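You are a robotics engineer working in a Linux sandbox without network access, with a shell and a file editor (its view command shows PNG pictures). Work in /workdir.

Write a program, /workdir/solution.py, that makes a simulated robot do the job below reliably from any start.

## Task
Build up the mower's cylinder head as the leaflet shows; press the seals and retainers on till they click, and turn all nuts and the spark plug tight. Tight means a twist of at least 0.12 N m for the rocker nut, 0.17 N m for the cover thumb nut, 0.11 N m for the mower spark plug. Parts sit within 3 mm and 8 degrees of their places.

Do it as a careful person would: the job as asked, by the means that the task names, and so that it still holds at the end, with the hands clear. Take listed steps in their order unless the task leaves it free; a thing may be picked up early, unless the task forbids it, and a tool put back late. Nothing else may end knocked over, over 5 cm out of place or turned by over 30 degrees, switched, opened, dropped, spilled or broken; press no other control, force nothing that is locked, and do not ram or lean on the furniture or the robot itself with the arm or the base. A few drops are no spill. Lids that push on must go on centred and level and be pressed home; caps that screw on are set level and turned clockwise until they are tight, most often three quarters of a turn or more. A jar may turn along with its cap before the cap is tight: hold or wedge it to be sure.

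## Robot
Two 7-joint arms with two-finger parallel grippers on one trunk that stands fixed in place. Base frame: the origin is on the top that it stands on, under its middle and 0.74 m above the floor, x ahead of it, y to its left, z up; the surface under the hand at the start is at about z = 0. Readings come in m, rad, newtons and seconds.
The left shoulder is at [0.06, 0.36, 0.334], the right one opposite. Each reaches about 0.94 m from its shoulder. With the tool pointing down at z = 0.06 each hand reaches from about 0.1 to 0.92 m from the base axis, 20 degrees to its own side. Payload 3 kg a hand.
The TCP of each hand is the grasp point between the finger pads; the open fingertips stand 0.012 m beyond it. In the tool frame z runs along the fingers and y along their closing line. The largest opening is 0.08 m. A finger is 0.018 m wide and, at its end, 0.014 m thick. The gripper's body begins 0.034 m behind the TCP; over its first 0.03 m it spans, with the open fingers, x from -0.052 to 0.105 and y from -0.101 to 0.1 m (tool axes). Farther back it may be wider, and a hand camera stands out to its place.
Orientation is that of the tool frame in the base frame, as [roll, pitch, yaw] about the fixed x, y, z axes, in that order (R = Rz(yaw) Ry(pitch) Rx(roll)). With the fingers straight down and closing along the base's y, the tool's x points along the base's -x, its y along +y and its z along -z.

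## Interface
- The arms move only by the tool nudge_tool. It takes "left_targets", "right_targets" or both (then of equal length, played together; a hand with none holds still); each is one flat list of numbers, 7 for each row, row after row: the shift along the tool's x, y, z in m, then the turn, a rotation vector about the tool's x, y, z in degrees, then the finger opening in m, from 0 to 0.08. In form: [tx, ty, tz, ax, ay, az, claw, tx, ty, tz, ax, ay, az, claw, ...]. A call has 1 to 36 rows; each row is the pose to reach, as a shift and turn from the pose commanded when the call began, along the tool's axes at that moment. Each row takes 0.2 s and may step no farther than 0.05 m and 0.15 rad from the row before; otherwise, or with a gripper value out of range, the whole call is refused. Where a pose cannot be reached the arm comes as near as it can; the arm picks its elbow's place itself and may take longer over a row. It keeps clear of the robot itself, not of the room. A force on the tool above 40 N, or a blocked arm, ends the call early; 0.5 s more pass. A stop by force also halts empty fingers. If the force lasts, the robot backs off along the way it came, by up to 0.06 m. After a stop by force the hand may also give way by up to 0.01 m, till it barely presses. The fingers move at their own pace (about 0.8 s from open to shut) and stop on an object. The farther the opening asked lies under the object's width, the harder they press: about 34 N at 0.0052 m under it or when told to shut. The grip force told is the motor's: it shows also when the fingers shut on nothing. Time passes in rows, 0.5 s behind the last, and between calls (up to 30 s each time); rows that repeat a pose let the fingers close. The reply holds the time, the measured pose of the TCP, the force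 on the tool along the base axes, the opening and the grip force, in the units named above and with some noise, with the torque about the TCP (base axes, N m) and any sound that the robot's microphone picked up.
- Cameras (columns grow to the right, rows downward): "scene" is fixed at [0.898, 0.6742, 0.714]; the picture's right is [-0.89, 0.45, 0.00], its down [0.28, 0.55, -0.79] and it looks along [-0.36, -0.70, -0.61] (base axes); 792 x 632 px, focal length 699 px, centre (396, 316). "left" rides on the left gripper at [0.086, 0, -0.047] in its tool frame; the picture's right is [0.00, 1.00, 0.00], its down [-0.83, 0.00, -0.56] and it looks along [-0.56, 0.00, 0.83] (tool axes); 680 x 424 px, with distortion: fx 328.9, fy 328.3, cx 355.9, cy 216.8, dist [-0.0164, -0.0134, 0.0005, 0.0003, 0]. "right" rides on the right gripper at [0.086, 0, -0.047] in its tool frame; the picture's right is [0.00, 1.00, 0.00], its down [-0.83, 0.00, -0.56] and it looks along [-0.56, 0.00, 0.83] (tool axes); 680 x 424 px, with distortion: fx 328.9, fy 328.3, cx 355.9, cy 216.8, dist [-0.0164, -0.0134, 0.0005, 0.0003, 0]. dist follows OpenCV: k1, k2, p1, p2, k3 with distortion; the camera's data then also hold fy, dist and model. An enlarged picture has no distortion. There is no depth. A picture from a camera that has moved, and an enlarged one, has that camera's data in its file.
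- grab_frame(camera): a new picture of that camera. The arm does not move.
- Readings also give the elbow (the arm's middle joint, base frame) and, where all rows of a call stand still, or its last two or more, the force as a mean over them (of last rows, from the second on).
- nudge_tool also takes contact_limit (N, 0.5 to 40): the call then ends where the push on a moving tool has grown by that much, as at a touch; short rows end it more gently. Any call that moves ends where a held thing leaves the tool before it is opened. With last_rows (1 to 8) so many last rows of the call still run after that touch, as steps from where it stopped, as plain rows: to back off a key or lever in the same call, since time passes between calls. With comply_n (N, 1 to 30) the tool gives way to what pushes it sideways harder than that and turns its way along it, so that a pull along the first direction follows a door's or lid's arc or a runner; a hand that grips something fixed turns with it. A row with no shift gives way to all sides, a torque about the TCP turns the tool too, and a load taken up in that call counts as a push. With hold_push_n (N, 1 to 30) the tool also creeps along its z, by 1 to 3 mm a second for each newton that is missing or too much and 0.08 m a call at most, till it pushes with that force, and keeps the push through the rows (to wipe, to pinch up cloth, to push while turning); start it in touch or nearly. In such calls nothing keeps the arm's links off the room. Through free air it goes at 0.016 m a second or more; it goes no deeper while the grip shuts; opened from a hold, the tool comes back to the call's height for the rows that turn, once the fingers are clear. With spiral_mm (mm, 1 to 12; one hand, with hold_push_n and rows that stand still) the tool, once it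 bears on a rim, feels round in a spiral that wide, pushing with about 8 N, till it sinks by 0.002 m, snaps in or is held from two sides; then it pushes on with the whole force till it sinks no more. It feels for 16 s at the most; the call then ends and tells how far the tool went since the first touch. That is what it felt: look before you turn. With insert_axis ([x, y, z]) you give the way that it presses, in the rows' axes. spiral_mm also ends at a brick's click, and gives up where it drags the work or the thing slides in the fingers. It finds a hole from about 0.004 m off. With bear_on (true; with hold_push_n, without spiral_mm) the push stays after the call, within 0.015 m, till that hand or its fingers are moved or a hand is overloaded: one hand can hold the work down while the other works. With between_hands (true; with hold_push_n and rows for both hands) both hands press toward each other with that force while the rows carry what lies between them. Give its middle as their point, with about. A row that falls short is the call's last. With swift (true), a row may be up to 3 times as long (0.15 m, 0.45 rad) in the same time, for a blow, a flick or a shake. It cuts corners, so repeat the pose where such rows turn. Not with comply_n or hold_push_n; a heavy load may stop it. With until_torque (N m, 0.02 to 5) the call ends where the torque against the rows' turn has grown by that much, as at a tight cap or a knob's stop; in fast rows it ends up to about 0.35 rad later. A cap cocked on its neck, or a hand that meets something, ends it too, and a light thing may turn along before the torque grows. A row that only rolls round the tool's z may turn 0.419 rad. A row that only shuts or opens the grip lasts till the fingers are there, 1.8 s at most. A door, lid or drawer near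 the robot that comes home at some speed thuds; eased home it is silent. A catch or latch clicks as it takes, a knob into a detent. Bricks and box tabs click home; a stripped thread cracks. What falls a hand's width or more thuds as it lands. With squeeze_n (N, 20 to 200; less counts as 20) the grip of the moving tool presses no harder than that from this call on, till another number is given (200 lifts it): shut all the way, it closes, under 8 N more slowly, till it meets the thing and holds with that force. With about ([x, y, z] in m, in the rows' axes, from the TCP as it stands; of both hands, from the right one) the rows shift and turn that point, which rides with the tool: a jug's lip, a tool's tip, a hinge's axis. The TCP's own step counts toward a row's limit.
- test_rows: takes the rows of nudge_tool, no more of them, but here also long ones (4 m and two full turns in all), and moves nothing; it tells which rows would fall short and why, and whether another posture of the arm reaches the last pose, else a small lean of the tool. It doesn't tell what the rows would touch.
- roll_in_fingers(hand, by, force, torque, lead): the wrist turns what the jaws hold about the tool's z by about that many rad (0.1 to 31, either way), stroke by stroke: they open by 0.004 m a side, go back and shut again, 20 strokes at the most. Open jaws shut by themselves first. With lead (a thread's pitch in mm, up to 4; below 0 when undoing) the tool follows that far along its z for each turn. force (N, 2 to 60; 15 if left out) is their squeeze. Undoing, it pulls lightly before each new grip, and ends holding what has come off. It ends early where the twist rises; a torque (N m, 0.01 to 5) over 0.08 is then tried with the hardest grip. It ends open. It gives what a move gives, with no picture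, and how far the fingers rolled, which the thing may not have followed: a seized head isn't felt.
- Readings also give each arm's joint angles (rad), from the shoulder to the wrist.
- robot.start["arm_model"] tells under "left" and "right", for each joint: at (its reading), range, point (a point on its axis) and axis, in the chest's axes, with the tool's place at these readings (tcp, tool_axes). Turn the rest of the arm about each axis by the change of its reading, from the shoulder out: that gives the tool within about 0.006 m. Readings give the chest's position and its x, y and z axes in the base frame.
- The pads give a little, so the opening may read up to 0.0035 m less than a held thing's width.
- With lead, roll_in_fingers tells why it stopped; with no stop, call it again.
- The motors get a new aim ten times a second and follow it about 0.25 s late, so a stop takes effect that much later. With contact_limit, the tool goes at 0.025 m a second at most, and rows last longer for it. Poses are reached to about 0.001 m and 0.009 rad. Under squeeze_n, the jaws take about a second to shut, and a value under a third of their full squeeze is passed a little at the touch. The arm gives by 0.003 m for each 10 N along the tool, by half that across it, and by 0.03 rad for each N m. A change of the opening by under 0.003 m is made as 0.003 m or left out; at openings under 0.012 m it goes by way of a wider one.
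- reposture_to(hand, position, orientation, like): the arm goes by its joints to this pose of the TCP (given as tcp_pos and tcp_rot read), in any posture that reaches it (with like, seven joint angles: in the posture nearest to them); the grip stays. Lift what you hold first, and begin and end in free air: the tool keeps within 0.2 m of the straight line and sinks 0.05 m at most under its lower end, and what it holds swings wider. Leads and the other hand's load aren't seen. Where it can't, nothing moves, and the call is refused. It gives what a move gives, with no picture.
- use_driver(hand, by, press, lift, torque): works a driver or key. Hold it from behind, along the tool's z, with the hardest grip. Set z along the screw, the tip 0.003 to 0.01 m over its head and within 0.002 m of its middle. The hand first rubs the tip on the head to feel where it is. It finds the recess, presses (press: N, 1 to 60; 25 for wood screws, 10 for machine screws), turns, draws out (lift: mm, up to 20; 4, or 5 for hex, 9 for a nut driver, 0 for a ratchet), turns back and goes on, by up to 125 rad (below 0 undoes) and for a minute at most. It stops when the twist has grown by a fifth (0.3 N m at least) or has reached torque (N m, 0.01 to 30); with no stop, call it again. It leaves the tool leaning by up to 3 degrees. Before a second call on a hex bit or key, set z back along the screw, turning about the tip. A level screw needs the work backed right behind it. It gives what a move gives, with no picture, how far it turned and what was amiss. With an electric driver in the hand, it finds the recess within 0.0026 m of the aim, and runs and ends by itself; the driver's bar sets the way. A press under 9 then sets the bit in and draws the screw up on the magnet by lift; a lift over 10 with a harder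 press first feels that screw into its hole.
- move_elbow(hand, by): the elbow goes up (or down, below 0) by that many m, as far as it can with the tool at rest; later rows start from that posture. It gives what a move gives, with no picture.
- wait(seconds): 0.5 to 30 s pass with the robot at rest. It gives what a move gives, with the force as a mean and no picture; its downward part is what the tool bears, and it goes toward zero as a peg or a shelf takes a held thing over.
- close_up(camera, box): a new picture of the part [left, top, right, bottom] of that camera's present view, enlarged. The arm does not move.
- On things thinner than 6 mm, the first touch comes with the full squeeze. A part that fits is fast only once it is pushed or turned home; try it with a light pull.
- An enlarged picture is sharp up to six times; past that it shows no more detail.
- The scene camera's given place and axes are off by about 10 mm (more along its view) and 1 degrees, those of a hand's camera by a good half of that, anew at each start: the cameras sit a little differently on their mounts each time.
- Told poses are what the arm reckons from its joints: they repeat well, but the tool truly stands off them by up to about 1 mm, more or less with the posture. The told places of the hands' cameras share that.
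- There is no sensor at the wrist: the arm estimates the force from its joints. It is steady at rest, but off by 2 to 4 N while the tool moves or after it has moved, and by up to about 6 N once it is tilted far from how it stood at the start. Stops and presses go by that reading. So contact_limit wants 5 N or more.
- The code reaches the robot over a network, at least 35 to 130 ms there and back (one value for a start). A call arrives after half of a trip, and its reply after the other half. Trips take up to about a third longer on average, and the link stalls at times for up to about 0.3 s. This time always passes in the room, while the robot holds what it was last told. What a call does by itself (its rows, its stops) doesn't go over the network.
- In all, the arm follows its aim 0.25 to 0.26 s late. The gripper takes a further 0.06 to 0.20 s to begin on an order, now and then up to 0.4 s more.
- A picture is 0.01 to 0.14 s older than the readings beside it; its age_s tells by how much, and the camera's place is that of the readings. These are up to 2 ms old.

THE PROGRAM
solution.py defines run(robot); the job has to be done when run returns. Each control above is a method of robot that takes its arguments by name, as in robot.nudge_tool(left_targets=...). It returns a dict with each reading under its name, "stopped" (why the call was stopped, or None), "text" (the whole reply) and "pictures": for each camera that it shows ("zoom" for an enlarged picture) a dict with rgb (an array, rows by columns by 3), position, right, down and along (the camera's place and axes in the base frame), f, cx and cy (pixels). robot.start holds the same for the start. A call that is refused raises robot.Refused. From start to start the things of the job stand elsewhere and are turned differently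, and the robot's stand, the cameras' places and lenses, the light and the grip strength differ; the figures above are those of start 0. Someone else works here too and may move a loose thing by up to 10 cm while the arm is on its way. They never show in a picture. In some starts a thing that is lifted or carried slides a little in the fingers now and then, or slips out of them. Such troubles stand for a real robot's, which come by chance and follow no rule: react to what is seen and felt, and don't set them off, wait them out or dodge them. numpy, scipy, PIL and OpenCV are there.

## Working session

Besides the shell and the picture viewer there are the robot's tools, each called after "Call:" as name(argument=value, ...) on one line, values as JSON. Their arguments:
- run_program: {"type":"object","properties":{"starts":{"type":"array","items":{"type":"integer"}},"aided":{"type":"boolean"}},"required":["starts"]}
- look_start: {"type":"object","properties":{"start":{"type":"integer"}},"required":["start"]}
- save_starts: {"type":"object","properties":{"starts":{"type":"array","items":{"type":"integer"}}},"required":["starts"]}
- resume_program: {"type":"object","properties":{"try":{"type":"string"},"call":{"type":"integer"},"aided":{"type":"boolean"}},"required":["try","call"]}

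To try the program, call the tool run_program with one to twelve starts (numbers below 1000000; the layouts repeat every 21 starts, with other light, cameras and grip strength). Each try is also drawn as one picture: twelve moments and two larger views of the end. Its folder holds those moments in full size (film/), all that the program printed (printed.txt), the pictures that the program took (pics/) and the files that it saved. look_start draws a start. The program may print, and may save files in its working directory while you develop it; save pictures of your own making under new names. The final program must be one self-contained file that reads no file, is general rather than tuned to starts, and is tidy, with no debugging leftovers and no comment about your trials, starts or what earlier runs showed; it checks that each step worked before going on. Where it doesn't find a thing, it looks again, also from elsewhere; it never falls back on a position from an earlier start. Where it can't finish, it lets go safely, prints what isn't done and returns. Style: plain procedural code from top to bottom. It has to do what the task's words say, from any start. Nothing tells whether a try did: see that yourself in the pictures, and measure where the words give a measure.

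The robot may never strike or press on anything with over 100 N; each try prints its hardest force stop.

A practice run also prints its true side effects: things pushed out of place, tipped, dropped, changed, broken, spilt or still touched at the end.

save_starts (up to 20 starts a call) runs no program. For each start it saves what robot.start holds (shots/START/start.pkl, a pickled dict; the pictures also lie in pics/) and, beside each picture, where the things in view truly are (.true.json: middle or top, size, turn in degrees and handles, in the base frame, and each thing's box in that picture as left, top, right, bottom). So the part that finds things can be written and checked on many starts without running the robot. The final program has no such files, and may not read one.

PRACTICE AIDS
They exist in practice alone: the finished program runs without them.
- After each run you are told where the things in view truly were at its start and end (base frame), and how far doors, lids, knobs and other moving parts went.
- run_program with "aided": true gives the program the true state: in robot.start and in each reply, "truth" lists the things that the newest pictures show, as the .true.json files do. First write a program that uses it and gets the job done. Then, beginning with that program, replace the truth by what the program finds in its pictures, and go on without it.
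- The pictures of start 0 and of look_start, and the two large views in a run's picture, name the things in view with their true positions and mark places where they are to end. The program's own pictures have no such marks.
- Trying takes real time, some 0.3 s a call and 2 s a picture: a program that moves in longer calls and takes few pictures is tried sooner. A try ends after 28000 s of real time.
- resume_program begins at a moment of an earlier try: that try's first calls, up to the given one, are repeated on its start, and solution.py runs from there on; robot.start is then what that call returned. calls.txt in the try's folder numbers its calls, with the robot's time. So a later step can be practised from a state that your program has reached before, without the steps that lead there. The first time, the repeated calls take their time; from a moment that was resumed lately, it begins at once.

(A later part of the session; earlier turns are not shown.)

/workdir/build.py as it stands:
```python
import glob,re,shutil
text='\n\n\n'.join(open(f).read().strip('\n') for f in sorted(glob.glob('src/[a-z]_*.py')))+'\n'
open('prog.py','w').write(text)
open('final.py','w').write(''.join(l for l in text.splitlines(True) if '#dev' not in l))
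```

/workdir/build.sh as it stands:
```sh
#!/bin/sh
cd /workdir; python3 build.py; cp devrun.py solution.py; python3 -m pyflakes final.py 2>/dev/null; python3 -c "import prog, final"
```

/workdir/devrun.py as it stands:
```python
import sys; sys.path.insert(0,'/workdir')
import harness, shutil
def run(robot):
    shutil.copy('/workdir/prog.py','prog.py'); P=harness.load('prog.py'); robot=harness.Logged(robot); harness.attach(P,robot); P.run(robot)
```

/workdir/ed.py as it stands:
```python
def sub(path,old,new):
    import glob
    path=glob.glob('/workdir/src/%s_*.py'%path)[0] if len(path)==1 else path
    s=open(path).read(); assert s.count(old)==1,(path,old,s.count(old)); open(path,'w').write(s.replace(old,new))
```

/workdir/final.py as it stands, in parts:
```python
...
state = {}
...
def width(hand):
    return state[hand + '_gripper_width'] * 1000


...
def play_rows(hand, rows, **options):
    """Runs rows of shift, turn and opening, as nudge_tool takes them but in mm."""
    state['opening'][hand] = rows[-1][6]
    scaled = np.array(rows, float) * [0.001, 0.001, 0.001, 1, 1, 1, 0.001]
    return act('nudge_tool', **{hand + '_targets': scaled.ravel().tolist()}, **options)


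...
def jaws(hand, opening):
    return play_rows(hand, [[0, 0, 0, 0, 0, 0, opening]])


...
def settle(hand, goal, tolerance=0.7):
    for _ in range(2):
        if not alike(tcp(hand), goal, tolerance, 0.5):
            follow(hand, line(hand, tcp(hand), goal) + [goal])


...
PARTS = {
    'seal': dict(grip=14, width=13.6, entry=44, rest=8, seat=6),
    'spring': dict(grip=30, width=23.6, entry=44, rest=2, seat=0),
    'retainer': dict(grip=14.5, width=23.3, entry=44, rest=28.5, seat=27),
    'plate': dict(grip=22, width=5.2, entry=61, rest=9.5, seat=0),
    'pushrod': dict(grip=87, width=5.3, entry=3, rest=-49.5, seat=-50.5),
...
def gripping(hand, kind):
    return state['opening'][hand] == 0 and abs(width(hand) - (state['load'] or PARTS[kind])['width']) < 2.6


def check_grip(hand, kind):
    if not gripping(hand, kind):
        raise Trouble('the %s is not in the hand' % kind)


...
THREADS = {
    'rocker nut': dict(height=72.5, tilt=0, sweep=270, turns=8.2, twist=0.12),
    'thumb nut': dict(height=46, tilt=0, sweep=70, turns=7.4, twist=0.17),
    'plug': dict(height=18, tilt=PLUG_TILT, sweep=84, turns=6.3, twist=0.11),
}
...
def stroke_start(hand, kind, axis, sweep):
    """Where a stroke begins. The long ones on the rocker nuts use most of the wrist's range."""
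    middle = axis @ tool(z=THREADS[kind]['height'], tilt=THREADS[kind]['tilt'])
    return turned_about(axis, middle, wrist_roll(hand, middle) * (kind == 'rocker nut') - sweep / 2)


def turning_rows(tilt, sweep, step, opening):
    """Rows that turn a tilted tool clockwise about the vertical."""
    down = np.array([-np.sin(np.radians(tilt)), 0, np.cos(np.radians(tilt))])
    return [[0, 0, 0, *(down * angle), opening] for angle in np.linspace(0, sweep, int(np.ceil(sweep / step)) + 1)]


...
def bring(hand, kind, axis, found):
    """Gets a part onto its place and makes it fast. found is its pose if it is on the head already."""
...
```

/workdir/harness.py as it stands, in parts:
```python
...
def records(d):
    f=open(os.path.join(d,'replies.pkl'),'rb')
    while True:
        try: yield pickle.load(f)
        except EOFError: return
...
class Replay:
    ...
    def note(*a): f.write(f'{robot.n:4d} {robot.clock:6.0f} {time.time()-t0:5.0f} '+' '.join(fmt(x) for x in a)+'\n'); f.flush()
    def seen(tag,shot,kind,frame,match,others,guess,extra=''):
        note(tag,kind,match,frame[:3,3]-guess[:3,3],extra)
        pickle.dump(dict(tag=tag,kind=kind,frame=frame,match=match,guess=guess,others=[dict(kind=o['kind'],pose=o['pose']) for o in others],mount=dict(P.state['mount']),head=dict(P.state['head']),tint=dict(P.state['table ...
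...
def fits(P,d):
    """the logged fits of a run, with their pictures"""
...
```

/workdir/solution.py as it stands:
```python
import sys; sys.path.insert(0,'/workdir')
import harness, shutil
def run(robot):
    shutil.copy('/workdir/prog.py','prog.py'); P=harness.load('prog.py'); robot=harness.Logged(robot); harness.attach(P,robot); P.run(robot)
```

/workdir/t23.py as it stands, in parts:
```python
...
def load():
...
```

```bash
cd /workdir; cat > t47.py <<'E'
"""spread of light, grain and grip strength over the logged starts"""
import sys,glob,harness,pickle,numpy as np,cv2
np.set_printoptions(linewidth=200,suppress=True,precision=2)
P=harness.load('final.py'); seen=set(); D=[]; G=[]; names=[]
for d in sorted(glob.glob('runs/03[0-7]_start*')+glob.glob('runs/02[89]_start*'),reverse=True):
    s=d.split('start')[1]
    if s in seen: continue
    try: f=pickle.load(open(d+'/fits.pkl','rb'))
    except Exception as e: continue
    seen.add(s); wide={}; force={'left':[],'right':[]}
    for i,(nm,kw,r) in enumerate(harness.records(d)):
        if nm=='grab_frame' and i>4 and kw['camera'] not in wide: wide[kw['camera']]=cv2.imdecode(r['pictures'][kw['camera']]['rgb'],1)
        for h in force:
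            if r.get(h+'_grasp_force',0)>5 and 5<r[h+'_gripper_width']*1000<30 and nm=='wait' or nm=='close_up' and r.get(h+'_grasp_force',0)>5: force[h].append(r[h+'_grasp_force'])
    for h,im in wide.items():
        g=im.astype(np.float32).mean(2); hp=g-cv2.GaussianBlur(g,(0,0),1.5); grad=np.hypot(cv2.Sobel(g,5,1,0),cv2.Sobel(g,5,0,1))/8; g2=cv2.GaussianBlur(g,(0,0),2); grad2=np.hypot(cv2.Sobel(g2,5,1,0),cv2.Sobel(g2,5,0,1))/8
        D.append([*f['tint'][h],np.median(np.abs(hp))*1.48,np.quantile(grad,0.995)/np.quantile(grad2,0.995),np.median(force[h]) if force[h] else np.nan]); names.append(s+h[0])
D=np.array(D); print(len(D))
for k,n in enumerate(('r/g','g/b','bright','grain','sharp','grip')):
    v=D[:,k]; o=np.argsort(v); o=o[~np.isnan(v[o])]
    print(n.ljust(7),np.nanquantile(v,[0,0.02,0.1,0.25,0.5,0.75,0.9,0.98,1]),'low',[names[i] for i in o[:3]],'high',[names[i] for i in o[-3:]])
E
python3 t47.py
```

```text
Traceback (most recent call last):
  File "/workdir/t47.py", line 17, in <module>
    D.append([*f['tint'][h],np.median(np.abs(hp))*1.48,np.quantile(grad,0.995)/np.quantile(grad2,0.995),np.median(force[h]) if force[h] else np.nan]); names.append(s+h[0])
               ~~~~~~~~~^^^
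KeyError: 'scene'
```

```bash
cd /workdir; sed -i "s/and kw\['camera'\] not in wide:/and kw['camera'] not in wide and kw['camera']!='scene':/" t47.py; python3 t47.py
```

```text
152
r/g     [0.03 0.09 0.12 0.14 0.16 0.18 0.2  0.23 0.25] low ['264r', '61l', '58r'] high ['36l', '241l', '59r']
g/b     [0.05 0.08 0.11 0.13 0.16 0.19 0.21 0.23 0.24] low ['58r', '58l', '270l'] high ['106l', '40l', '28l']
bright  [4.34 4.37 4.43 4.49 4.56 4.65 4.71 4.82 4.88] low ['237r', '276r', '266l'] high ['33l', '237l', '105r']
grain   [0.75 0.78 0.87 1.   1.35 1.68 2.07 2.44 2.47] low ['269r', '85l', '58r'] high ['220r', '38r', '275r']
sharp   [1.77 1.85 1.95 2.09 2.26 2.52 2.68 2.8  2.86] low ['55r', '63r', '271l'] high ['100l', '240l', '219l']
grip    [nan nan nan nan nan nan nan nan nan] low [] high []
numpy/lib/_nanfunctions_impl.py:1598: RuntimeWarning: All-NaN slice encountered
  return _nanquantile_unchecked(
```

```bash
cd /workdir; cat > t48.py <<'E'
"""grip strength, and the strokes needed before each nut resisted"""
import sys,glob,harness,numpy as np
seen=set(); rows=[]
for d in sorted(glob.glob('runs/03[0157]_start*')+glob.glob('runs/02[89]_start*'),reverse=True):
    s=d.split('start')[1]
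    if s in seen: continue
    seen.add(s); force={'left':[],'right':[]}; seq=''
    for nm,kw,r in harness.records(d):
        if nm!='nudge_tool' or 'refused' in r: continue
        for h in force:
            if h+'_targets' in kw and kw[h+'_targets'][-1]==0 and 0.01<r[h+'_gripper_width']<0.026 and 'squeeze_n' not in kw: force[h].append(r[h+'_grasp_force'])
        if 'until_torque' in kw: seq+=('T' if r['stopped'] else '.') if kw['until_torque']>0.15 else ('R' if r['stopped'] else ',')
    if force['right']: rows.append((np.median(force['left']),np.median(force['right']),s,seq))
for r in sorted(rows): print('%.1f %.1f %s %s'%r,end=' | ')
E
python3 t48.py
```

```text
23.9 23.9 30 RRTT | 24.0 24.0 110 RRRRTTTT | 25.0 25.0 58 RRRRTT.TT | 26.0 26.0 31 RRTT | 27.0 27.1 24 RRTT | 27.1 27.0 28 RRTT | 27.9 28.1 269 RRRR.TTTT | 28.0 27.9 268 RRRR...TTTT | 28.0 27.9 85 RRTT | 28.1 27.9 107 RRRRTTTT | 28.9 29.1 266 RRRRTTTT | 29.0 28.9 60 RRRRTTTT | 29.0 29.0 34 RRTT | 29.9 30.0 275 RRRRTTTT | 30.0 29.9 27 RRRRT.TTT | 30.0 30.0 276 RRRRTTTT | 30.9 31.0 101 RRRR.TT.TT | 30.9 31.0 64 RRRRTTTT | 31.0 31.0 108 RRRRTTTT | 31.1 31.0 29 RR.TT | 31.9 31.9 271 RRRRTTTT | 32.0 31.9 106 RRRRTTTT | 32.0 31.9 21 RRTT | 32.0 32.0 45 RRRRTTTT | 32.9 33.0 55 RRRRT..TTT | 32.9 33.1 36 R,RTT | 33.0 33.0 18 RRT.T | 33.0 33.0 56 RRRRTTTT | 33.0 33.1 102 RRRRTTTT | 33.0 33.1 63 RRRRT.TTT | 33.1 33.2 37 RRRR | 33.9 34.1 105 RRRRTTTT | 34.0 33.9 40 RR.TT | 34.0 34.0 273 RRRRT..TTT | 34.0 34.0 59 RRRRTTTT | 35.0 35.0 265 RRRRTTTT | 35.0 35.0 274 RRRRTTTT | 36.9 37.0 61 RRRRTTTT | 37.0 37.0 33 RR.TT | 38.0 37.9 54 RRRRTTTT | 38.0 38.0 26 RR.TT | 39.0 39.1 267 RRRRTTTT | 39.9 40.0 38 RRTT | 40.9 41.0 100 RRRR | 42.0 42.0 25 RRTT | 42.0 42.0 35 RRTT | 42.0 42.0 62 RRRR.TTTT | 42.9 43.1 103 RRRRTTTT | 43.0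 43.0 23 RRTT | 44.0 43.9 109 RRRRTTTT | 44.9 45.0 270 RRRRT.TTT | 45.0 45.0 264 RRRR.TTTT | 
```

```bash
cd /workdir; grep -n -i -B6 -A8 'setback\|TROUBLE' runs/037_start62/log.txt | cut -c1-200 | head -50; echo; grep -n -i -B8 -A10 'setback\|TROUBLE' runs/037_start59/log.txt | cut -c1-200 | head -50
```

```text
287- 518    981  1474 scan rack(399,260) plug(401,304) thumb nut(656,-121)
288- 519    981  1476 above thumb nut 0.71 [-0.6 0.2 0.0] [0.71]
289- 519    981  1476 plan thumb nut -80.00 0.00 34.50
290- 521    986  1487 before thumb nut 0.77 [-0.8 -1.8 0.1] 
291- 524    990  1495 shut thumb nut 21.50 42.40 [0.4 -0.1 0.2]
292- 525    991  1499   ! nudge_tool None stopped in row 3 (left hand): the held thing left the tool; the commanded pose is now the measured one
293: 525    991  1499 TROUBLE the thumb nut is not in the hand [([654, -122, 16], 92.0, 0, [0, 32])]
294- 526    991  1501   truth [([654, -122, 16], 92.0, 0, [0, 32]), ([415, -140, 109], 61.0, 0, [93, 125])]
295- 531   1001  1524 search thumb nut 0 [0.0 0.0 0.0] 2
296- 537   1009  1545 examine thumb nut 0 [0.0 0.0 0.0] [[([654, -122, 16], 92.0, 0, [0, 32]), ([415, -140, 109], 62.0, 0, [93, 125])]]
297- 537   1009  1545 examine thumb nut 0 [0.0 0.0 0.0] 
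298- 537   1009  1545 examine thumb nut 0 [0.0 0.0 0.0] 
299- 537   1009  1546   rate 1.01 0.70 0.89 -0.02 306.34 76.50
300- 537   1009  1547   rate 84.74 0.19 0.93 -1.60 438.06 -122.95
301- 537   1009  1547   rate 80.68 0.23 0.80 -0.28 414.93 -89.75

4-  49     74    95 leaflet [270.9 18.0 0.7] -5.81 0.98
5-  49     74   116 scan cover(569,-419) rack(392,210) plug(374,251) pushrod(412,165) pushrod(395,202) gasket(316,-377) board(316,-377) plate(562,-17) rocker(590,333) rocker(550,226) rocker nut(572,16
6-  49     74   116 STEP seal left -30 26 0
7-  51     85   134 scan cover(569,-419) rack(392,210) plug(374,251) pushrod(412,165) pushrod(395,202) gasket(316,-377) board(316,-377) rocker(552,229) rocker(592,336) plate(562,-17) spring(663,38) se
8-  52     85   136 above seal 0.89 [-0.4 -0.3 -0.0] [0.89]
9-  52     85   136 plan seal -60.00 0.00 26.60
10-  54     92   142 before seal 0.98 [0.5 -0.4 -0.0] 
11-  57     96   145 shut seal 0.00 26.30 [-0.1 0.5 -0.4]
12:  57     96   145 TROUBLE the fingers did not close on the seal [([534, 158, 6], 77.0, 0, [0, 12]), ([624, 120, 6], 88.0, 0, [0, 12])]
13-  58     96   147   truth [([534, 158, 6], 77.0, 0, [0, 12]), ([624, 120, 6], 88.0, 0, [0, 12])]
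14-  62    101   153 search seal 0 [0.0 0.0 0.0] 3
15-  68    109   164 examine seal 0 [0.0 0.0 0.0] [[([534, 158, 6], 77.0, 0, [0, 12]), ([624, 120, 6], 88.0, 0, [0, 12])]]
16-  68    109   164 examine seal 0 [0.0 0.0 0.0] 
17-  68    109   164 examine seal 0 [0.0 0.0 0.0] 
18-  68    109   165   rate 0.46 0.72 0.92 -0.53 280.51 76.40
19-  68    109   165   rate 91.20 0.34 0.89 3.40 393.91 -85.79
20-  68    109   165   rate 92.99 0.34 0.85 1.99 429.94 -62.31
21-  68    109   166   rate 178.67 0.44 0.90 -0.23 467.80 -4.57
22-  68    109   166 examined seal 76.40 [623.3 119.6 6.7] 0.46
```

```bash
cd /workdir; sed -n '/^def run_down/,/^def painted/p' src/g_fit.py; sed -n 80,120p harness.py
```

```text
def run_down(hand, kind, axis, turns):
    """Grips, turns, lets go and turns back, for so many turns. On a tight part the full grip slips."""
    tilt, sweep = THREADS[kind]['tilt'], THREADS[kind]['sweep']
    step, opening = 8.4 if tilt else 24, PARTS[kind]['width'] + 8
    stroke = turning_rows(tilt, sweep, step, 0) + turning_rows(tilt, sweep, step, opening)[::-1]
    start, left, stops = stroke_start(hand, kind, axis, sweep), int(np.ceil(turns * 360 / sweep)), 0
    while left > 0 and stops < 6:
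        if state['opening'][hand] == 0:
            jaws(hand, opening)
        settle(hand, start, 1.2)
        if not alike(tcp(hand), start, 3.5, 5):
            park(hand)
            raise Trouble('the %s arm is too cramped to turn the %s' % (hand, kind))
        count = min(36 // len(stroke), left) if left > 8 else 1
        if play_rows(hand, stroke * count)['stopped']:
            stops += 1
            jaws(hand, opening)
        else:
            left -= count
        note('stroke', left, state['robot'].spin(kind, axis))  #dev


def resists(hand, kind, axis):
    """Whether a slow stroke on a nut meets the twist that is wanted."""
    thread = THREADS[kind]
    settle(hand, stroke_start(hand, kind, axis, 60), 1.2)
    jaws(hand, 0)
    check_grip(hand, kind)
    stopped = play_rows(hand, turning_rows(0, 60, 10, 0)[1:], until_torque=thread['twist'])['stopped']
    jaws(hand, PARTS[kind]['width'] + 8)
    note('resists', bool(stopped), state['robot'].spin(kind, axis))  #dev
    return bool(stopped)


def flats_resist(hand, axis):
    """Turns the plug by its hexagon. Once it is tight, its corners pry the jaws apart."""
    start = axis @ tool(z=-8, yaw=30, tilt=40)
    jaws(hand, 36)
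    settle(hand, raised(start, max(0, tcp(hand)[2, 3] - start[2, 3])), 1.2)
    feel(hand, start, 8)
    settle(hand, start, 1.2)
    play_rows(hand, [[0] * 7] * 2, squeeze_n=26)
    widths = [width(hand)]
    while len(widths) < 11 and widths[-1] < min(widths) + 1.3:
        play(hand, [turned_about(axis, start, 7 * len(widths))])
        widths.append(width(hand))
    play_rows(hand, [[0, 0, 0, 0, 0, 0, 36]], squeeze_n=200)
    note('flats', widths, state['robot'].spin('plug', axis))  #dev
    if not 19 < min(widths) < 24:
        raise Trouble('the hexagon of the plug is not between the fingers')
    return widths[-1] >= min(widths) + 1.3


def screw(hand, kind, axis):
    """Turns a nut or the plug, which the hand has set on its thread, until it is tight."""
    start_thread(hand, kind, axis)
    release(8)
    run_down(hand, kind, axis, THREADS[kind]['turns'])
    if kind == 'plug':
        if not any(flats_resist(hand, axis) for _ in range(8)):
            raise Trouble('the plug does not come tight')
        return
    for _ in range(2):
        if not any(resists(hand, kind, axis) for _ in range(8)):
            raise Trouble('the %s does not come tight' % kind)
        run_down(hand, kind, axis, 0.5)


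def painted(shot, kind, frame):
    F=[]; g=open(os.path.join(d,'fits.pkl'),'rb')
    while True:
        try: F.append(pickle.load(g))
        except EOFError: break
    want={f['shot']['call'] for f in F}; pics={}; n=0
    for name,kw,r in records(d):
        if name=='start' or 'refused' in r: continue
        n+=1
        if n in want: pics[n]=list(r['pictures'].values())[0]['rgb']
    for f in F: f['png']=pics[f['shot']['call']]; f['dir']=d
    return F
def shot_of(P,f):
    s=dict(f['shot']); s['rgb']=cv2.imdecode(f['png'],1); s['smooth']=cv2.GaussianBlur(s['rgb'].astype(np.float32),(0,0),1.); P.state['mount']=dict(f['mount']); P.state['head']=f['head']; P.state['table_tint']=f.get('tint',{}); return s
```

```bash
cd /workdir; python3 - <<'E'
from ed import sub
sub('g','''def run_down(hand, kind, axis, turns):''','''def open_round(hand, kind):
    """Makes sure that the jaws stand open round a part; a stop by force may have halted them."""
    for _ in range(3):
        if state['opening'][hand] == 0 or width(hand) < PARTS[kind]['width'] + 4:
            jaws(hand, PARTS[kind]['width'] + 8)


def run_down(hand, kind, axis, turns):''')
sub('g','''        if state['opening'][hand] == 0:
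            jaws(hand, opening)
        settle(hand, start, 1.2)
''','''        settle(hand, start, 1.2)
''')
sub('g',"""'the %s arm is too cramped to turn the %s'""","""'the %s hand does not get into place to turn the %s'""")
sub('g','''            stops += 1
            jaws(hand, opening)
        else:
            left -= count
''','''            stops += 1
        else:
            left -= count
        open_round(hand, kind)
''')
sub('g','''    thread = THREADS[kind]
    settle(hand, stroke_start(hand, kind, axis, 60), 1.2)
    jaws(hand, 0)
    check_grip(hand, kind)
    stopped = play_rows(hand, turning_rows(0, 60, 10, 0)[1:], until_torque=thread['twist'])['stopped']
    jaws(hand, PARTS[kind]['width'] + 8)
    note('resists', bool(stopped), state['robot'].spin(kind, axis))  #dev
    return bool(stopped)
''','''    settle(hand, stroke_start(hand, kind, axis, 60), 1.2)
    jaws(hand, 0)
    stroke, twist = turning_rows(0, 60, 10, 0)[1:], THREADS[kind]['twist']
    tight = gripping(hand, kind) and 'torque' in str(play_rows(hand, stroke, until_torque=twist)['stopped'])
    open_round(hand, kind)
    note('resists', tight, state['robot'].spin(kind, axis))  #dev
    return tight
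''')
E
./build.sh; cat > t49.py <<'E'
import glob,harness,numpy as np
W={}
for d in glob.glob('runs/03[57]_start*'):
    for nm,kw,r in harness.records(d):
        if nm!='nudge_tool' or 'refused' in r: continue
        for h in('left','right'):
            t=kw.get(h+'_targets')
            if t and len(t)>=56 and t[6]==0 and t[-1]>0 and abs(t[-2])<1e-6 and not r['stopped'] and not any(t[-7:-1]): W.setdefault(round(t[-1]*1000,1),[]).append(r[h+'_gripper_width']*1000)
for k,v in W.items(): print(k,len(v),np.quantile(v,[0,0.01,0.5,1]).round(1))
E
python3 t49.py; grep -n 'def release' -A4 final.py
cat > stress.py <<'E'
"""Development only: spoils the pictures and the told camera places beyond what the starts bring."""
import os,re,numpy as np,cv2
class Spoiled:
    def __init__(s,robot):
        s._r=robot; s.Refused=robot.Refused; n=int(re.search(r'start(\d+)',os.getcwd()).group(1)); s._g=g=np.random.default_rng(n); s._p={}
        for h in('left','right'):
            rg,gb=g.choice([-0.07,0.07],2); b=g.choice([-0.22,0.18]); c=np.array([rg+gb,gb,0]); c+=b-c.mean()
            s._p[h]=dict(gain=np.exp(c).astype(np.float32),noise=g.choice([1,2.5]),blur=g.choice([0,0.7]),shift=np.array([*g.normal(0,4,2),g.choice([-14,14])])/1000)
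        s._on=n>=1000; print(s._p if s._on else 'unspoiled'); s.start=s._spoil(robot.start,None)
    def _spoil(s,r,cam):
        if not s._on or not r.get('pictures'): return r
        r=dict(r,pictures=dict(r['pictures']))
        for k,p in r['pictures'].items():
            q=s._p.get(cam if k=='zoom' else k)
            if q:
                im=p['rgb'].astype(np.float32)
                if q['blur']: im=cv2.GaussianBlur(im,(0,0),q['blur'])
                im=im*q['gain']+s._g.normal(0,q['noise'],im.shape)
                r['pictures'][k]=dict(p,rgb=np.clip(im.round(),0,255).astype(np.uint8),position=list(np.array(p['position'])+q['shift']@np.array([p['right'],p['down'],p['along']])))
        return r
    def __getattr__(s,name):
        return lambda **kw: s._spoil(getattr(s._r,name)(**kw),kw.get('camera')) if name in('grab_frame','close_up') else getattr(s._r,name)(**kw)
E
sed 's/import harness, shutil/import harness, shutil, stress/; s/harness.Logged(robot)/harness.Logged(stress.Spoiled(robot))/' devrun.py > solution.py; cat solution.py
```

```text
24.7 598 [24.1 24.1 24.8 25.4]
29.5 966 [28.9 29.  29.7 30. ]
20.0 621 [19.4 19.4 19.8 20.7]
1541:def release(margin):
1542-    load, state['load'] = state['load'], None
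1543-    jaws(load['hand'], min(80, load['width'] + margin))
1544-
1545-
import sys; sys.path.insert(0,'/workdir')
import harness, shutil, stress
def run(robot):
    shutil.copy('/workdir/prog.py','prog.py'); P=harness.load('prog.py'); robot=harness.Logged(stress.Spoiled(robot)); harness.attach(P,robot); P.run(robot)
```

Call:
run_program(starts=[57,1020,1021,1022,1023,1024,1025,1026,1027,1028,1029,1030], aided=true)

```text
start 57: the program ran to its end; ended at 1311 s after 637 calls; force stops 1, the hardest at 40 N; side effects: none; picture: runs/039_start57/film.png
truly, at the start (base frame, m): valve spring middle [0.518, 0.257, 0.015], turned 110.0 degrees; pushrod middle [0.315, 0.389, 0.055], turned 117.0 degrees; rocker arm middle [0.601, 0.416, 0.01], turned 98.0 degrees; valve spring middle [0.548, 0.316, 0.015], turned 87.0 degrees; pushrod middle [0.296, 0.426, 0.055], turned 117.0 degrees; rocker arm middle [0.563, 0.542, 0.01], turned 115.0 degrees; guide plate middle [0.61, 0.228, 0.01], turned 105.0 degrees; cork gasket middle [0.41, -0.17, 0.018], turned 90.0 degrees; rocker cover middle [0.579, -0.212, 0.049], turned 72.0 degrees; stem seal middle [0.586, 0.32, 0.006], turned 99.0 degrees; spring retainer middle [0.414, 0.3, 0.005], turned 102.0 degrees; rocker nut middle [0.58, 0.362, 0.008], turned 115.0 degrees; cover thumb nut middle [0.596, 0.104, 0.016], turned 67.0 degrees; stem seal middle [0.534, 0.422, 0.006], turned 72.0 degrees; spring retainer middle [0.51, 0.372, 0.005], turned 62.0 degrees; rocker nut middle [0.437, 0.532, 0.008], turned 127.0 degrees
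truly, at the end (base frame, m): cork gasket middle [0.415, 0.14, 0.087], turned 90.0 degrees; rocker cover middle [0.415, 0.14, 0.137], turned 90.0 degrees; cover thumb nut middle [0.415, 0.22, 0.109], turned 26.0 degrees; mower spark plug middle [0.509, 0.14, 0.084], turned 160.0 degrees; drilled block middle [0.291, 0.434, 0.018], turned 117.0 degrees
unspoiled
The cylinder head is built up.

start 1020: the program ran to its end; ended at 1319 s after 645 calls; force stops 0; side effects: none; picture: runs/039_start1020/film.png
truly, at the start (base frame, m): valve spring middle [0.556, 0.05, 0.015], turned 67.0 degrees; pushrod middle [0.318, 0.258, 0.055], turned 57.0 degrees; rocker arm middle [0.633, 0.243, 0.01], turned 87.0 degrees; valve spring middle [0.441, 0.167, 0.015], turned 66.0 degrees; pushrod middle [0.341, 0.293, 0.055], turned 57.0 degrees; rocker arm middle [0.541, 0.354, 0.01], turned 76.0 degrees; guide plate middle [0.627, -0.045, 0.01], turned 79.0 degrees; cork gasket middle [0.402, -0.364, 0.018], turned 96.0 degrees; rocker cover middle [0.573, -0.371, 0.049], turned 79.0 degrees; stem seal middle [0.573, 0.102, 0.006], turned 56.0 degrees; spring retainer middle [0.393, 0.093, 0.005], turned 86.0 degrees; rocker nut middle [0.552, 0.169, 0.008], turned 93.0 degrees; cover thumb nut middle [0.568, -0.128, 0.016], turned 101.0 degrees; stem seal middle [0.662, 0.148, 0.006], turned 115.0 degrees; spring retainer middle [0.505, 0.125, 0.005], turned 96.0 degrees; rocker nut middle [0.501, 0.253, 0.008], turned 88.0 degrees
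truly, at the end (base frame, m): cork gasket middle [0.415, -0.061, 0.087], turned 90.0 degrees; rocker cover middle [0.415, -0.059, 0.137], turned 90.0 degrees; cover thumb nut middle [0.415, 0.02, 0.109], turned 64.0 degrees; cover thumb nut middle [0.415, -0.14, 0.109], turned 43.0 degrees; mower spark plug middle [0.509, -0.06, 0.084], turned 126.0 degrees; ribbed board middle [0.402, -0.364, 0.008], turned 96.0 degrees; drilled block middle [0.346, 0.301, 0.018], turned 57.0 degrees
{'left': {'gain': array([1.2840254, 1.1972173, 1.116278 ], dtype=float32), 'noise': np.float64(1.0), 'blur': np.float64(0.0), 'shift': array([-0.00247884, -0.00441929, -0.014     ])}, 'right': {'gain': array([1.116278 , 1.1972173, 1.2840254], dtype=float32), 'noise': np.float64(1.0), 'blur': np.float64(0.7), 'shift': array([-0.00720284,  0.0013735 ,  0.014     ])}}
The cylinder head is built up.

start 1021: the program ran to its end; ended at 1899 s after 945 calls; force stops 2, the hardest at 40 N; side effects: none; picture: runs/039_start1021/film.png
truly, at the start (base frame, m): valve spring middle [0.462, 0.095, 0.015], turned 94.0 degrees; pushrod middle [0.355, 0.265, 0.055], turned 63.0 degrees; rocker arm middle [0.563, 0.223, 0.01], turned 63.0 degrees; valve spring middle [0.564, 0.149, 0.015], turned 115.0 degrees; pushrod middle [0.374, 0.302, 0.055], turned 63.0 degrees; rocker arm middle [0.593, 0.326, 0.01], turned 106.0 degrees; guide plate middle [0.643, -0.024, 0.01], turned 98.0 degrees; cork gasket middle [0.381, -0.334, 0.018], turned 93.0 degrees; rocker cover middle [0.587, -0.418, 0.049], turned 84.0 degrees; stem seal middle [0.537, 0.027, 0.006], turned 79.0 degrees; spring retainer middle [0.53, 0.072, 0.005], turned 95.0 degrees; rocker nut middle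 [0.474, 0.252, 0.008], turned 72.0 degrees; cover thumb nut middle [0.592, -0.132, 0.016], turned 66.0 degrees; stem seal middle [0.569, 0.092, 0.006], turned 70.0 degrees; spring retainer middle [0.496, 0.163, 0.005], turned 96.0 degrees; rocker nut middle [0.508, 0.292, 0.008], turned 87.0 degrees
truly, at the end (base frame, m): cork gasket middle [0.415, -0.061, 0.087], turned 90.0 degrees; rocker cover middle [0.415, -0.059, 0.137], turned 90.0 degrees; cover thumb nut middle [0.415, 0.02, 0.109], turned -69.0 degrees; mower spark plug middle [0.509, -0.06, 0.084], turned 130.0 degrees; ribbed board middle [0.381, -0.334, 0.008], turned 93.0 degrees; drilled block middle [0.378, 0.311, 0.018], turned 63.0 degrees
{'left': {'gain': array([0.74826354, 0.8025188 , 0.860708  ], dtype=float32), 'noise': np.float64(1.0), 'blur': np.float64(0.7), 'shift': array([-0.00790786, -0.00100428,  0.014     ])}, 'right': {'gain': array([1.2840254, 1.1972173, 1.116278 ], dtype=float32), 'noise': np.float64(2.5), 'blur': np.float64(0.0), 'shift': array([-0.00276307, -0.00864195,  0.014     ])}}
Setback in fitting the rocker: stopped in row 11 (left hand): the held thing left the tool.
Setback in fitting the thumb nut: stopped in row 5 (right hand): the held thing left the tool.
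Setback in fitting the thumb nut: the thumb nut is not in the hand.
Setback in fitting the thumb nut: stopped in row 4 (left hand): the held thing left the tool.
The cylinder head is built up.

start 1022: the program ran to its end; ended at 1386 s after 627 calls; force stops 0; side effects: none; picture: runs/039_start1022/film.png
truly, at the start (base frame, m): valve spring middle [0.567, 0.215, 0.015], turned 110.0 degrees; pushrod middle [0.335, 0.296, 0.055], turned 95.0 degrees; rocker arm middle [0.562, 0.309, 0.01], turned 80.0 degrees; valve spring middle [0.535, 0.152, 0.015], turned 104.0 degrees; pushrod middle [0.331, 0.338, 0.055], turned 95.0 degrees; rocker arm middle [0.607, 0.426, 0.01], turned 78.0 degrees; guide plate middle [0.576, 0.027, 0.01], turned 70.0 degrees; cork gasket middle [0.423, -0.271, 0.018], turned 103.0 degrees; rocker cover middle [0.598, -0.275, 0.049], turned 101.0 degrees; stem seal middle [0.573, 0.112, 0.006], turned 80.0 degrees; spring retainer middle [0.621, 0.162, 0.005], turned 70.0 degrees; rocker nut middle [0.507, 0.353, 0.008], turned 68.0 degrees; cover thumb nut middle [0.5, -0.137, 0.016], turned 91.0 degrees; stem seal middle [0.613, 0.237, 0.006], turned 65.0 degrees; spring retainer middle [0.398, 0.161, 0.005], turned 113.0 degrees; rocker nut middle [0.424, 0.439, 0.008], turned 58.0 degrees
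truly, at the end (base frame, m): cork gasket middle [0.414, 0.04, 0.087], turned -90.0 degrees; rocker cover middle [0.415, 0.041, 0.137], turned 90.0 degrees; cover thumb nut middle [0.415, -0.04, 0.109], turned 43.0 degrees; cover thumb nut middle [0.415, 0.12, 0.109], turned 67.0 degrees; mower spark plug middle [0.509, 0.04, 0.084], turned 160.0 degrees; drilled block middle [0.329, 0.347, 0.018], turned 95.0 degrees; ribbed board middle [0.423, -0.271, 0.008], turned 103.0 degrees
{'left': {'gain': array([0.8214644, 0.7659283, 0.8214644], dtype=float32), 'noise': np.float64(2.5), 'blur': np.float64(0.7), 'shift': array([-0.00064286, -0.00149894,  0.014     ])}, 'right': {'gain': array([1.1696057, 1.2544117, 1.1696057], dtype=float32), 'noise': np.float64(2.5), 'blur': np.float64(0.7), 'shift': array([-5.53751955e-04, -6.01709257e-05, -1.40000000e-02])}}
The cylinder head is built up.

start 1023: the program ran to its end; ended at 1363 s after 679 calls; force stops 0; side effects: none; picture: runs/039_start1023/film.png
truly, at the start (base frame, m): valve spring middle [0.518, 0.257, 0.015], turned 110.0 degrees; pushrod middle [0.315, 0.389, 0.055], turned 117.0 degrees; rocker arm middle [0.601, 0.416, 0.01], turned 98.0 degrees; valve spring middle [0.549, 0.315, 0.015], turned 87.0 degrees; pushrod middle [0.296, 0.426, 0.055], turned 117.0 degrees; rocker arm middle [0.563, 0.542, 0.01], turned 115.0 degrees; guide plate middle [0.61, 0.228, 0.01], turned 105.0 degrees; cork gasket middle [0.41, -0.17, 0.018], turned 90.0 degrees; rocker cover middle [0.579, -0.212, 0.049], turned 72.0 degrees; stem seal middle [0.586, 0.32, 0.006], turned 99.0 degrees; spring retainer middle [0.414, 0.3, 0.005], turned 102.0 degrees; rocker nut middle [0.581, 0.362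, 0.008], turned 115.0 degrees; cover thumb nut middle [0.596, 0.104, 0.016], turned 67.0 degrees; stem seal middle [0.534, 0.422, 0.006], turned 72.0 degrees; spring retainer middle [0.51, 0.372, 0.005], turned 62.0 degrees; rocker nut middle [0.437, 0.532, 0.008], turned 127.0 degrees
truly, at the end (base frame, m): cork gasket middle [0.415, 0.141, 0.087], turned 90.0 degrees; rocker cover middle [0.415, 0.14, 0.137], turned 90.0 degrees; cover thumb nut middle [0.415, 0.22, 0.109], turned 31.0 degrees; cover thumb nut middle [0.415, 0.06, 0.109], turned 49.0 degrees; mower spark plug middle [0.509, 0.14, 0.084], turned 160.0 degrees; drilled block middle [0.291, 0.434, 0.018], turned 117.0 degrees
{'left': {'gain': array([1.116278 , 1.1972173, 1.2840254], dtype=float32), 'noise': np.float64(2.5), 'blur': np.float64(0.7), 'shift': array([-0.00386027, -0.00354411,  0.014     ])}, 'right': {'gain': array([0.8214644, 0.7659283, 0.8214644], dtype=float32), 'noise': np.float64(1.0), 'blur': np.float64(0.7), 'shift': array([-0.004771  ,  0.00107445, -0.014     ])}}
Setback in fitting the retainer: the fingers did not close on the retainer.
The cylinder head is built up.

start 1024: the program ran to its end; ended at 1366 s after 669 calls; force stops 1, the hardest at 40 N; side effects: none; picture: runs/039_start1024/film.png
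truly, at the start (base frame, m): valve spring middle [0.567, 0.095, 0.015], turned 98.0 degrees; pushrod middle [0.397, 0.154, 0.055], turned 85.0 degrees; rocker arm middle [0.623, 0.222, 0.01], turned 68.0 degrees; valve spring middle [0.556, 0.151, 0.015], turned 93.0 degrees; pushrod middle [0.401, 0.196, 0.055], turned 85.0 degrees; rocker arm middle [0.482, 0.357, 0.01], turned 133.0 degrees; guide plate middle [0.651, -0.042, 0.01], turned 97.0 degrees; rocker cover middle [0.605, -0.394, 0.049], turned 97.0 degrees; stem seal middle [0.635, 0.101, 0.006], turned 111.0 degrees; spring retainer middle [0.507, 0.082, 0.005], turned 108.0 degrees; rocker nut middle [0.522, 0.263, 0.008], turned 65.0 degrees; cover thumb nut middle [0.545, -0.149, 0.016], turned 58.0 degrees; stem seal middle [0.51, 0.188, 0.006], turned 57.0 degrees; spring retainer middle [0.468, 0.15, 0.005], turned 108.0 degrees; rocker nut middle [0.335, 0.185, 0.008], turned 127.0 degrees; cover thumb nut middle [0.625, -0.199, 0.016], turned 92.0 degrees
truly, at the end (base frame, m): cork gasket middle [0.416, -0.06, 0.087], turned 90.0 degrees; rocker cover middle [0.416, -0.06, 0.137], turned 90.0 degrees; cover thumb nut middle [0.415, 0.02, 0.109], turned 137.0 degrees; mower spark plug middle [0.509, -0.06, 0.084], turned 169.0 degrees; ribbed board middle [0.402, -0.275, 0.008], turned 110.0 degrees
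{'left': {'gain': array([1.2254809, 1.1426308, 1.2254809], dtype=float32), 'noise': np.float64(1.0), 'blur': np.float64(0.0), 'shift': array([ 0.00033286,  0.00594516, -0.014     ])}, 'right': {'gain': array([1.2254809, 1.1426308, 1.2254809], dtype=float32), 'noise': np.float64(2.5), 'blur': np.float64(0.0), 'shift': array([-0.00145312,  0.001802  ,  0.014     ])}}
Setback in fitting the retainer: the retainer is no longer where it was.
Setback in fitting the cover: the cover is not in the hand.
The cylinder head is built up.

start 1025: the program ran to its end; ended at 1303 s after 627 calls; force stops 0; side effects: none; picture: runs/039_start1025/film.png
truly, at the start (base frame, m): valve spring middle [0.665, 0.038, 0.015], turned 76.0 degrees; pushrod middle [0.414, 0.164, 0.055], turned 115.0 degrees; rocker arm middle [0.549, 0.229, 0.01], turned 56.0 degrees; valve spring middle [0.546, 0.116, 0.015], turned 80.0 degrees; pushrod middle [0.397, 0.202, 0.055], turned 115.0 degrees; rocker arm middle [0.588, 0.335, 0.01], turned 97.0 degrees; guide plate middle [0.562, -0.018, 0.01], turned 95.0 degrees; cork gasket middle [0.317, -0.377, 0.018], turned 111.0 degrees; rocker cover middle [0.569, -0.419, 0.049], turned 89.0 degrees; stem seal middle [0.534, 0.158, 0.006], turned 77.0 degrees; spring retainer middle [0.513, 0.072, 0.005], turned 82.0 degrees; rocker nut middle [0.476, 0.214, 0.008], turned 93.0 degrees; cover thumb nut middle [0.552, -0.128, 0.016], turned 101.0 degrees; stem seal middle [0.655, 0.18, 0.006], turned 90.0 degrees; spring retainer middle [0.479, 0.143, 0.005], turned 87.0 degrees; rocker nut middle [0.572, 0.165, 0.008], turned 105.0 degrees
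truly, at the end (base frame, m): cork gasket middle [0.415, -0.061, 0.087], turned 90.0 degrees; rocker cover middle [0.415, -0.059, 0.137], turned 90.0 degrees; cover thumb nut middle [0.415, 0.02, 0.109], turned 56.0 degrees; mower spark plug middle [0.509, -0.06, 0.084], turned -160.0 degrees; ribbed board middle [0.317, -0.377, 0.008], turned 111.0 degrees
{'left': {'gain': array([1.2840254, 1.1972173, 1.116278 ], dtype=float32), 'noise': np.float64(2.5), 'blur': np.float64(0.0), 'shift': array([ 0.0003216 , -0.00093983, -0.014     ])}, 'right': {'gain': array([0.860708  , 0.8025188 , 0.74826354], dtype=float32), 'noise': np.float64(2.5), 'blur': np.float64(0.0), 'shift': array([-4.93994847e-03, -1.30842603e-05, -1.40000000e-02])}}
The cylinder head is built up.

start 1026: the program ran to its end; ended at 1375 s after 664 calls; force stops 0; side effects: none; picture: runs/039_start1026/film.png
truly, at the start (base frame, m): valve spring middle [0.634, 0.142, 0.015], turned 122.0 degrees; pushrod middle [0.252, 0.218, 0.055], turned 105.0 degrees; rocker arm middle [0.567, 0.339, 0.01], turned 106.0 degrees; valve spring middle [0.586, 0.286, 0.015], turned 55.0 degrees; pushrod middle [0.242, 0.259, 0.055], turned 105.0 degrees; rocker arm middle [0.577, 0.438, 0.01], turned 68.0 degrees; guide plate middle [0.594, -0.017, 0.01], turned 73.0 degrees; cork gasket middle [0.395, -0.313, 0.018], turned 86.0 degrees; rocker cover middle [0.56, -0.331, 0.049], turned 88.0 degrees; stem seal middle [0.57, 0.225, 0.006], turned 53.0 degrees; spring retainer middle [0.482, 0.218, 0.005], turned 89.0 degrees; rocker nut middle [0.427, 0.376, 0.008], turned 76.0 degrees; cover thumb nut middle [0.521, -0.122, 0.016], turned 67.0 degrees; stem seal middle [0.653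, 0.184, 0.006], turned 66.0 degrees; spring retainer middle [0.432, 0.159, 0.005], turned 66.0 degrees; rocker nut middle [0.475, 0.407, 0.008], turned 68.0 degrees
truly, at the end (base frame, m): cork gasket middle [0.415, 0.039, 0.087], turned 90.0 degrees; rocker cover middle [0.415, 0.041, 0.137], turned 90.0 degrees; cover thumb nut middle [0.415, 0.12, 0.109], turned 45.0 degrees; mower spark plug middle [0.509, 0.04, 0.084], turned 129.0 degrees; ribbed board middle [0.395, -0.313, 0.008], turned 86.0 degrees
{'left': {'gain': array([1.2254809, 1.1426308, 1.2254809], dtype=float32), 'noise': np.float64(2.5), 'blur': np.float64(0.7), 'shift': array([ 0.00143307,  0.00265358, -0.014     ])}, 'right': {'gain': array([0.8214644, 0.7659283, 0.8214644], dtype=float32), 'noise': np.float64(1.0), 'blur': np.float64(0.7), 'shift': array([ 0.00231864, -0.00176421, -0.014     ])}}
The cylinder head is built up.

start 1027: the program ran to its end; ended at 1928 s after 950 calls; force stops 0; side effects: none; picture: runs/039_start1027/film.png
truly, at the start (base frame, m): valve spring middle [0.443, 0.062, 0.015], turned 118.0 degrees; pushrod middle [0.389, 0.133, 0.055], turned 81.0 degrees; rocker arm middle [0.584, 0.234, 0.01], turned 84.0 degrees; valve spring middle [0.567, 0.07, 0.015], turned 59.0 degrees; pushrod middle [0.396, 0.175, 0.055], turned 81.0 degrees; rocker arm middle [0.484, 0.356, 0.01], turned 126.0 degrees; guide plate middle [0.636, -0.005, 0.01], turned 90.0 degrees; cork gasket middle [0.399, -0.247, 0.018], turned 96.0 degrees; rocker cover middle [0.591, -0.368, 0.049], turned 86.0 degrees; stem seal middle [0.623, 0.057, 0.006], turned 91.0 degrees; spring retainer middle [0.482, 0.107, 0.005], turned 83.0 degrees; rocker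 nut middle [0.521, 0.255, 0.008], turned 100.0 degrees; cover thumb nut middle [0.506, -0.222, 0.016], turned 83.0 degrees; stem seal middle [0.59, 0.166, 0.006], turned 104.0 degrees; spring retainer middle [0.541, 0.159, 0.005], turned 72.0 degrees; rocker nut middle [0.541, 0.298, 0.008], turned 80.0 degrees
truly, at the end (base frame, m): cork gasket middle [0.415, -0.061, 0.087], turned 90.0 degrees; rocker cover middle [0.415, -0.059, 0.137], turned 90.0 degrees; cover thumb nut middle [0.415, -0.14, 0.109], turned 29.0 degrees; cover thumb nut middle [0.415, 0.02, 0.109], turned 168.0 degrees; mower spark plug middle [0.509, -0.06, 0.084], turned 170.0 degrees
{'left': {'gain': array([0.8214644, 0.7659283, 0.8214644], dtype=float32), 'noise': np.float64(2.5), 'blur': np.float64(0.0), 'shift': array([0.00043857, 0.0017153 , 0.014     ])}, 'right': {'gain': array([1.1696057, 1.2544117, 1.1696057], dtype=float32), 'noise': np.float64(1.0), 'blur': np.float64(0.7), 'shift': array([-0.00230527,  0.00753959, -0.014     ])}}
Setback in fitting the spring: the spring is not in the hand.
Setback in fitting the spring: stopped in row 8 (left hand): the held thing left the tool.
Setback in fitting the rocker nut: the rocker nut is no longer where it was.
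Setback in fitting the thumb nut: stopped in row 4 (left hand): the held thing left the tool.
Setback in fitting the thumb nut: stopped in row 6 (left hand): the held thing left the tool.
The cylinder head is built up.

start 1028: the program ran to its end; ended at 1290 s after 623 calls; force stops 1, the hardest at 40 N; side effects: none; picture: runs/039_start1028/film.png
truly, at the start (base frame, m): valve spring middle [0.456, 0.083, 0.015], turned 85.0 degrees; pushrod middle [0.399, 0.209, 0.055], turned 87.0 degrees; rocker arm middle [0.603, 0.221, 0.01], turned 74.0 degrees; valve spring middle [0.549, 0.113, 0.015], turned 96.0 degrees; pushrod middle [0.401, 0.251, 0.055], turned 87.0 degrees; rocker arm middle [0.634, 0.305, 0.01], turned 81.0 degrees; guide plate middle [0.618, 0.024, 0.01], turned 95.0 degrees; cork gasket middle [0.319, -0.362, 0.018], turned 89.0 degrees; rocker cover middle [0.592, -0.419, 0.049], turned 83.0 degrees; stem seal middle [0.588, 0.137, 0.006], turned 52.0 degrees; spring retainer middle [0.502, 0.097, 0.005], turned 115.0 degrees; rocker nut middle [0.342, 0.178, 0.008], turned 107.0 degrees; cover thumb nut middle [0.654, -0.122, 0.016], turned 98.0 degrees; stem seal middle [0.515, 0.055, 0.006], turned 114.0 degrees; spring retainer middle [0.413, 0.13, 0.005], turned 83.0 degrees; rocker nut middle [0.471, 0.236, 0.008], turned 82.0 degrees
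truly, at the end (base frame, m): cork gasket middle [0.414, -0.061, 0.087], turned 90.0 degrees; rocker cover middle [0.415, -0.059, 0.137], turned 90.0 degrees; cover thumb nut middle [0.415, 0.02, 0.109], turned 63.0 degrees; mower spark plug middle [0.509, -0.06, 0.084], turned 160.0 degrees; ribbed board middle [0.319, -0.362, 0.008], turned 89.0 degrees; drilled block middle [0.4, 0.26, 0.018], turned 87.0 degrees
{'left': {'gain': array([1.2840254, 1.1972173, 1.116278 ], dtype=float32), 'noise': np.float64(1.0), 'blur': np.float64(0.7), 'shift': array([ 0.0043222 , -0.00629638,  0.014     ])}, 'right': {'gain': array([1.2254809, 1.1426308, 1.2254809], dtype=float32), 'noise': np.float64(2.5), 'blur': np.float64(0.0), 'shift': array([ 0.00057566,  0.00561879, -0.014     ])}}
The cylinder head is built up.

start 1029: the program ran to its end; ended at 1321 s after 643 calls; force stops 2, the hardest at 40 N; side effects: none; picture: runs/039_start1029/film.png
truly, at the start (base frame, m): valve spring middle [0.571, 0.022, 0.015], turned 83.0 degrees; pushrod middle [0.403, 0.284, 0.055], turned 108.0 degrees; rocker arm middle [0.619, 0.23, 0.01], turned 62.0 degrees; valve spring middle [0.453, 0.072, 0.015], turned 70.0 degrees; pushrod middle [0.39, 0.324, 0.055], turned 108.0 degrees; rocker arm middle [0.621, 0.295, 0.01], turned 77.0 degrees; guide plate middle [0.642, -0.02, 0.01], turned 99.0 degrees; cork gasket middle [0.311, -0.337, 0.018], turned 101.0 degrees; rocker cover middle [0.598, -0.407, 0.049], turned 104.0 degrees; stem seal middle [0.66, 0.133, 0.006], turned 95.0 degrees; spring retainer middle [0.377, 0.154, 0.005], turned 66.0 degrees; rocker nut middle [0.365, 0.206, 0.008], turned 77.0 degrees; cover thumb nut middle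 [0.66, -0.236, 0.016], turned 109.0 degrees; stem seal middle [0.671, 0.066, 0.006], turned 78.0 degrees; spring retainer middle [0.515, 0.083, 0.005], turned 119.0 degrees; rocker nut middle [0.482, 0.182, 0.008], turned 67.0 degrees
truly, at the end (base frame, m): cork gasket middle [0.415, -0.061, 0.087], turned 90.0 degrees; rocker cover middle [0.415, -0.059, 0.137], turned 90.0 degrees; cover thumb nut middle [0.415, -0.14, 0.109], turned 84.0 degrees; cover thumb nut middle [0.415, 0.02, 0.109], turned 45.0 degrees; mower spark plug middle [0.509, -0.06, 0.084], turned 170.0 degrees; drilled block middle [0.386, 0.333, 0.018], turned 108.0 degrees; ribbed board middle [0.311, -0.337, 0.008], turned 101.0 degrees
{'left': {'gain': array([0.860708  , 0.8025188 , 0.74826354], dtype=float32), 'noise': np.float64(2.5), 'blur': np.float64(0.7), 'shift': array([ 0.00368971, -0.00656889, -0.014     ])}, 'right': {'gain': array([0.74826354, 0.8025188 , 0.860708  ], dtype=float32), 'noise': np.float64(2.5), 'blur': np.float64(0.0), 'shift': array([ 0.00148173,  0.00093561, -0.014     ])}}
Setback in fitting the retainer: the retainer is no longer where it was.
The cylinder head is built up.

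start 1030: the program ran to its end; ended at 1318 s after 651 calls; force stops 0; side effects: none; picture: runs/039_start1030/film.png
truly, at the start (base frame, m): valve spring middle [0.592, 0.129, 0.015], turned 84.0 degrees; pushrod middle [0.393, 0.287, 0.055], turned 100.0 degrees; rocker arm middle [0.628, 0.331, 0.01], turned 61.0 degrees; valve spring middle [0.549, 0.298, 0.015], turned 97.0 degrees; pushrod middle [0.385, 0.329, 0.055], turned 100.0 degrees; rocker arm middle [0.519, 0.447, 0.01], turned 104.0 degrees; guide plate middle [0.628, 0.051, 0.01], turned 56.0 degrees; cork gasket middle [0.408, -0.306, 0.018], turned 96.0 degrees; rocker cover middle [0.567, -0.257, 0.049], turned 89.0 degrees; stem seal middle [0.649, 0.149, 0.006], turned 62.0 degrees; spring retainer middle [0.528, 0.183, 0.005], turned 114.0 degrees; rocker nut middle [0.408, 0.226, 0.008], turned 74.0 degrees; cover thumb nut middle [0.62, -0.108, 0.016], turned 93.0 degrees; stem seal middle [0.661, 0.223, 0.006], turned 124.0 degrees; spring retainer middle [0.494, 0.245, 0.005], turned 56.0 degrees; rocker nut middle [0.468, 0.292, 0.008], turned 117.0 degrees
truly, at the end (base frame, m): cork gasket middle [0.415, 0.039, 0.087], turned 90.0 degrees; rocker cover middle [0.415, 0.041, 0.137], turned -90.0 degrees; cover thumb nut middle [0.415, -0.04, 0.109], turned 45.0 degrees; cover thumb nut middle [0.415, 0.12, 0.109], turned 31.0 degrees; mower spark plug middle [0.509, 0.04, 0.084], turned 170.0 degrees; drilled block middle [0.383, 0.338, 0.018], turned 100.0 degrees; ribbed board middle [0.408, -0.306, 0.008], turned 96.0 degrees
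{'left': {'gain': array([1.116278 , 1.1972173, 1.2840254], dtype=float32), 'noise': np.float64(1.0), 'blur': np.float64(0.7), 'shift': array([-0.00365365,  0.00937658,  0.014     ])}, 'right': {'gain': array([0.7840101 , 0.84085727, 0.7840101 ], dtype=float32), 'noise': np.float64(1.0), 'blur': np.float64(0.7), 'shift': array([ 0.00089053, -0.00063684, -0.014     ])}}
Setback in fitting the retainer: the retainer is no longer where it was.
The cylinder head is built up.
```

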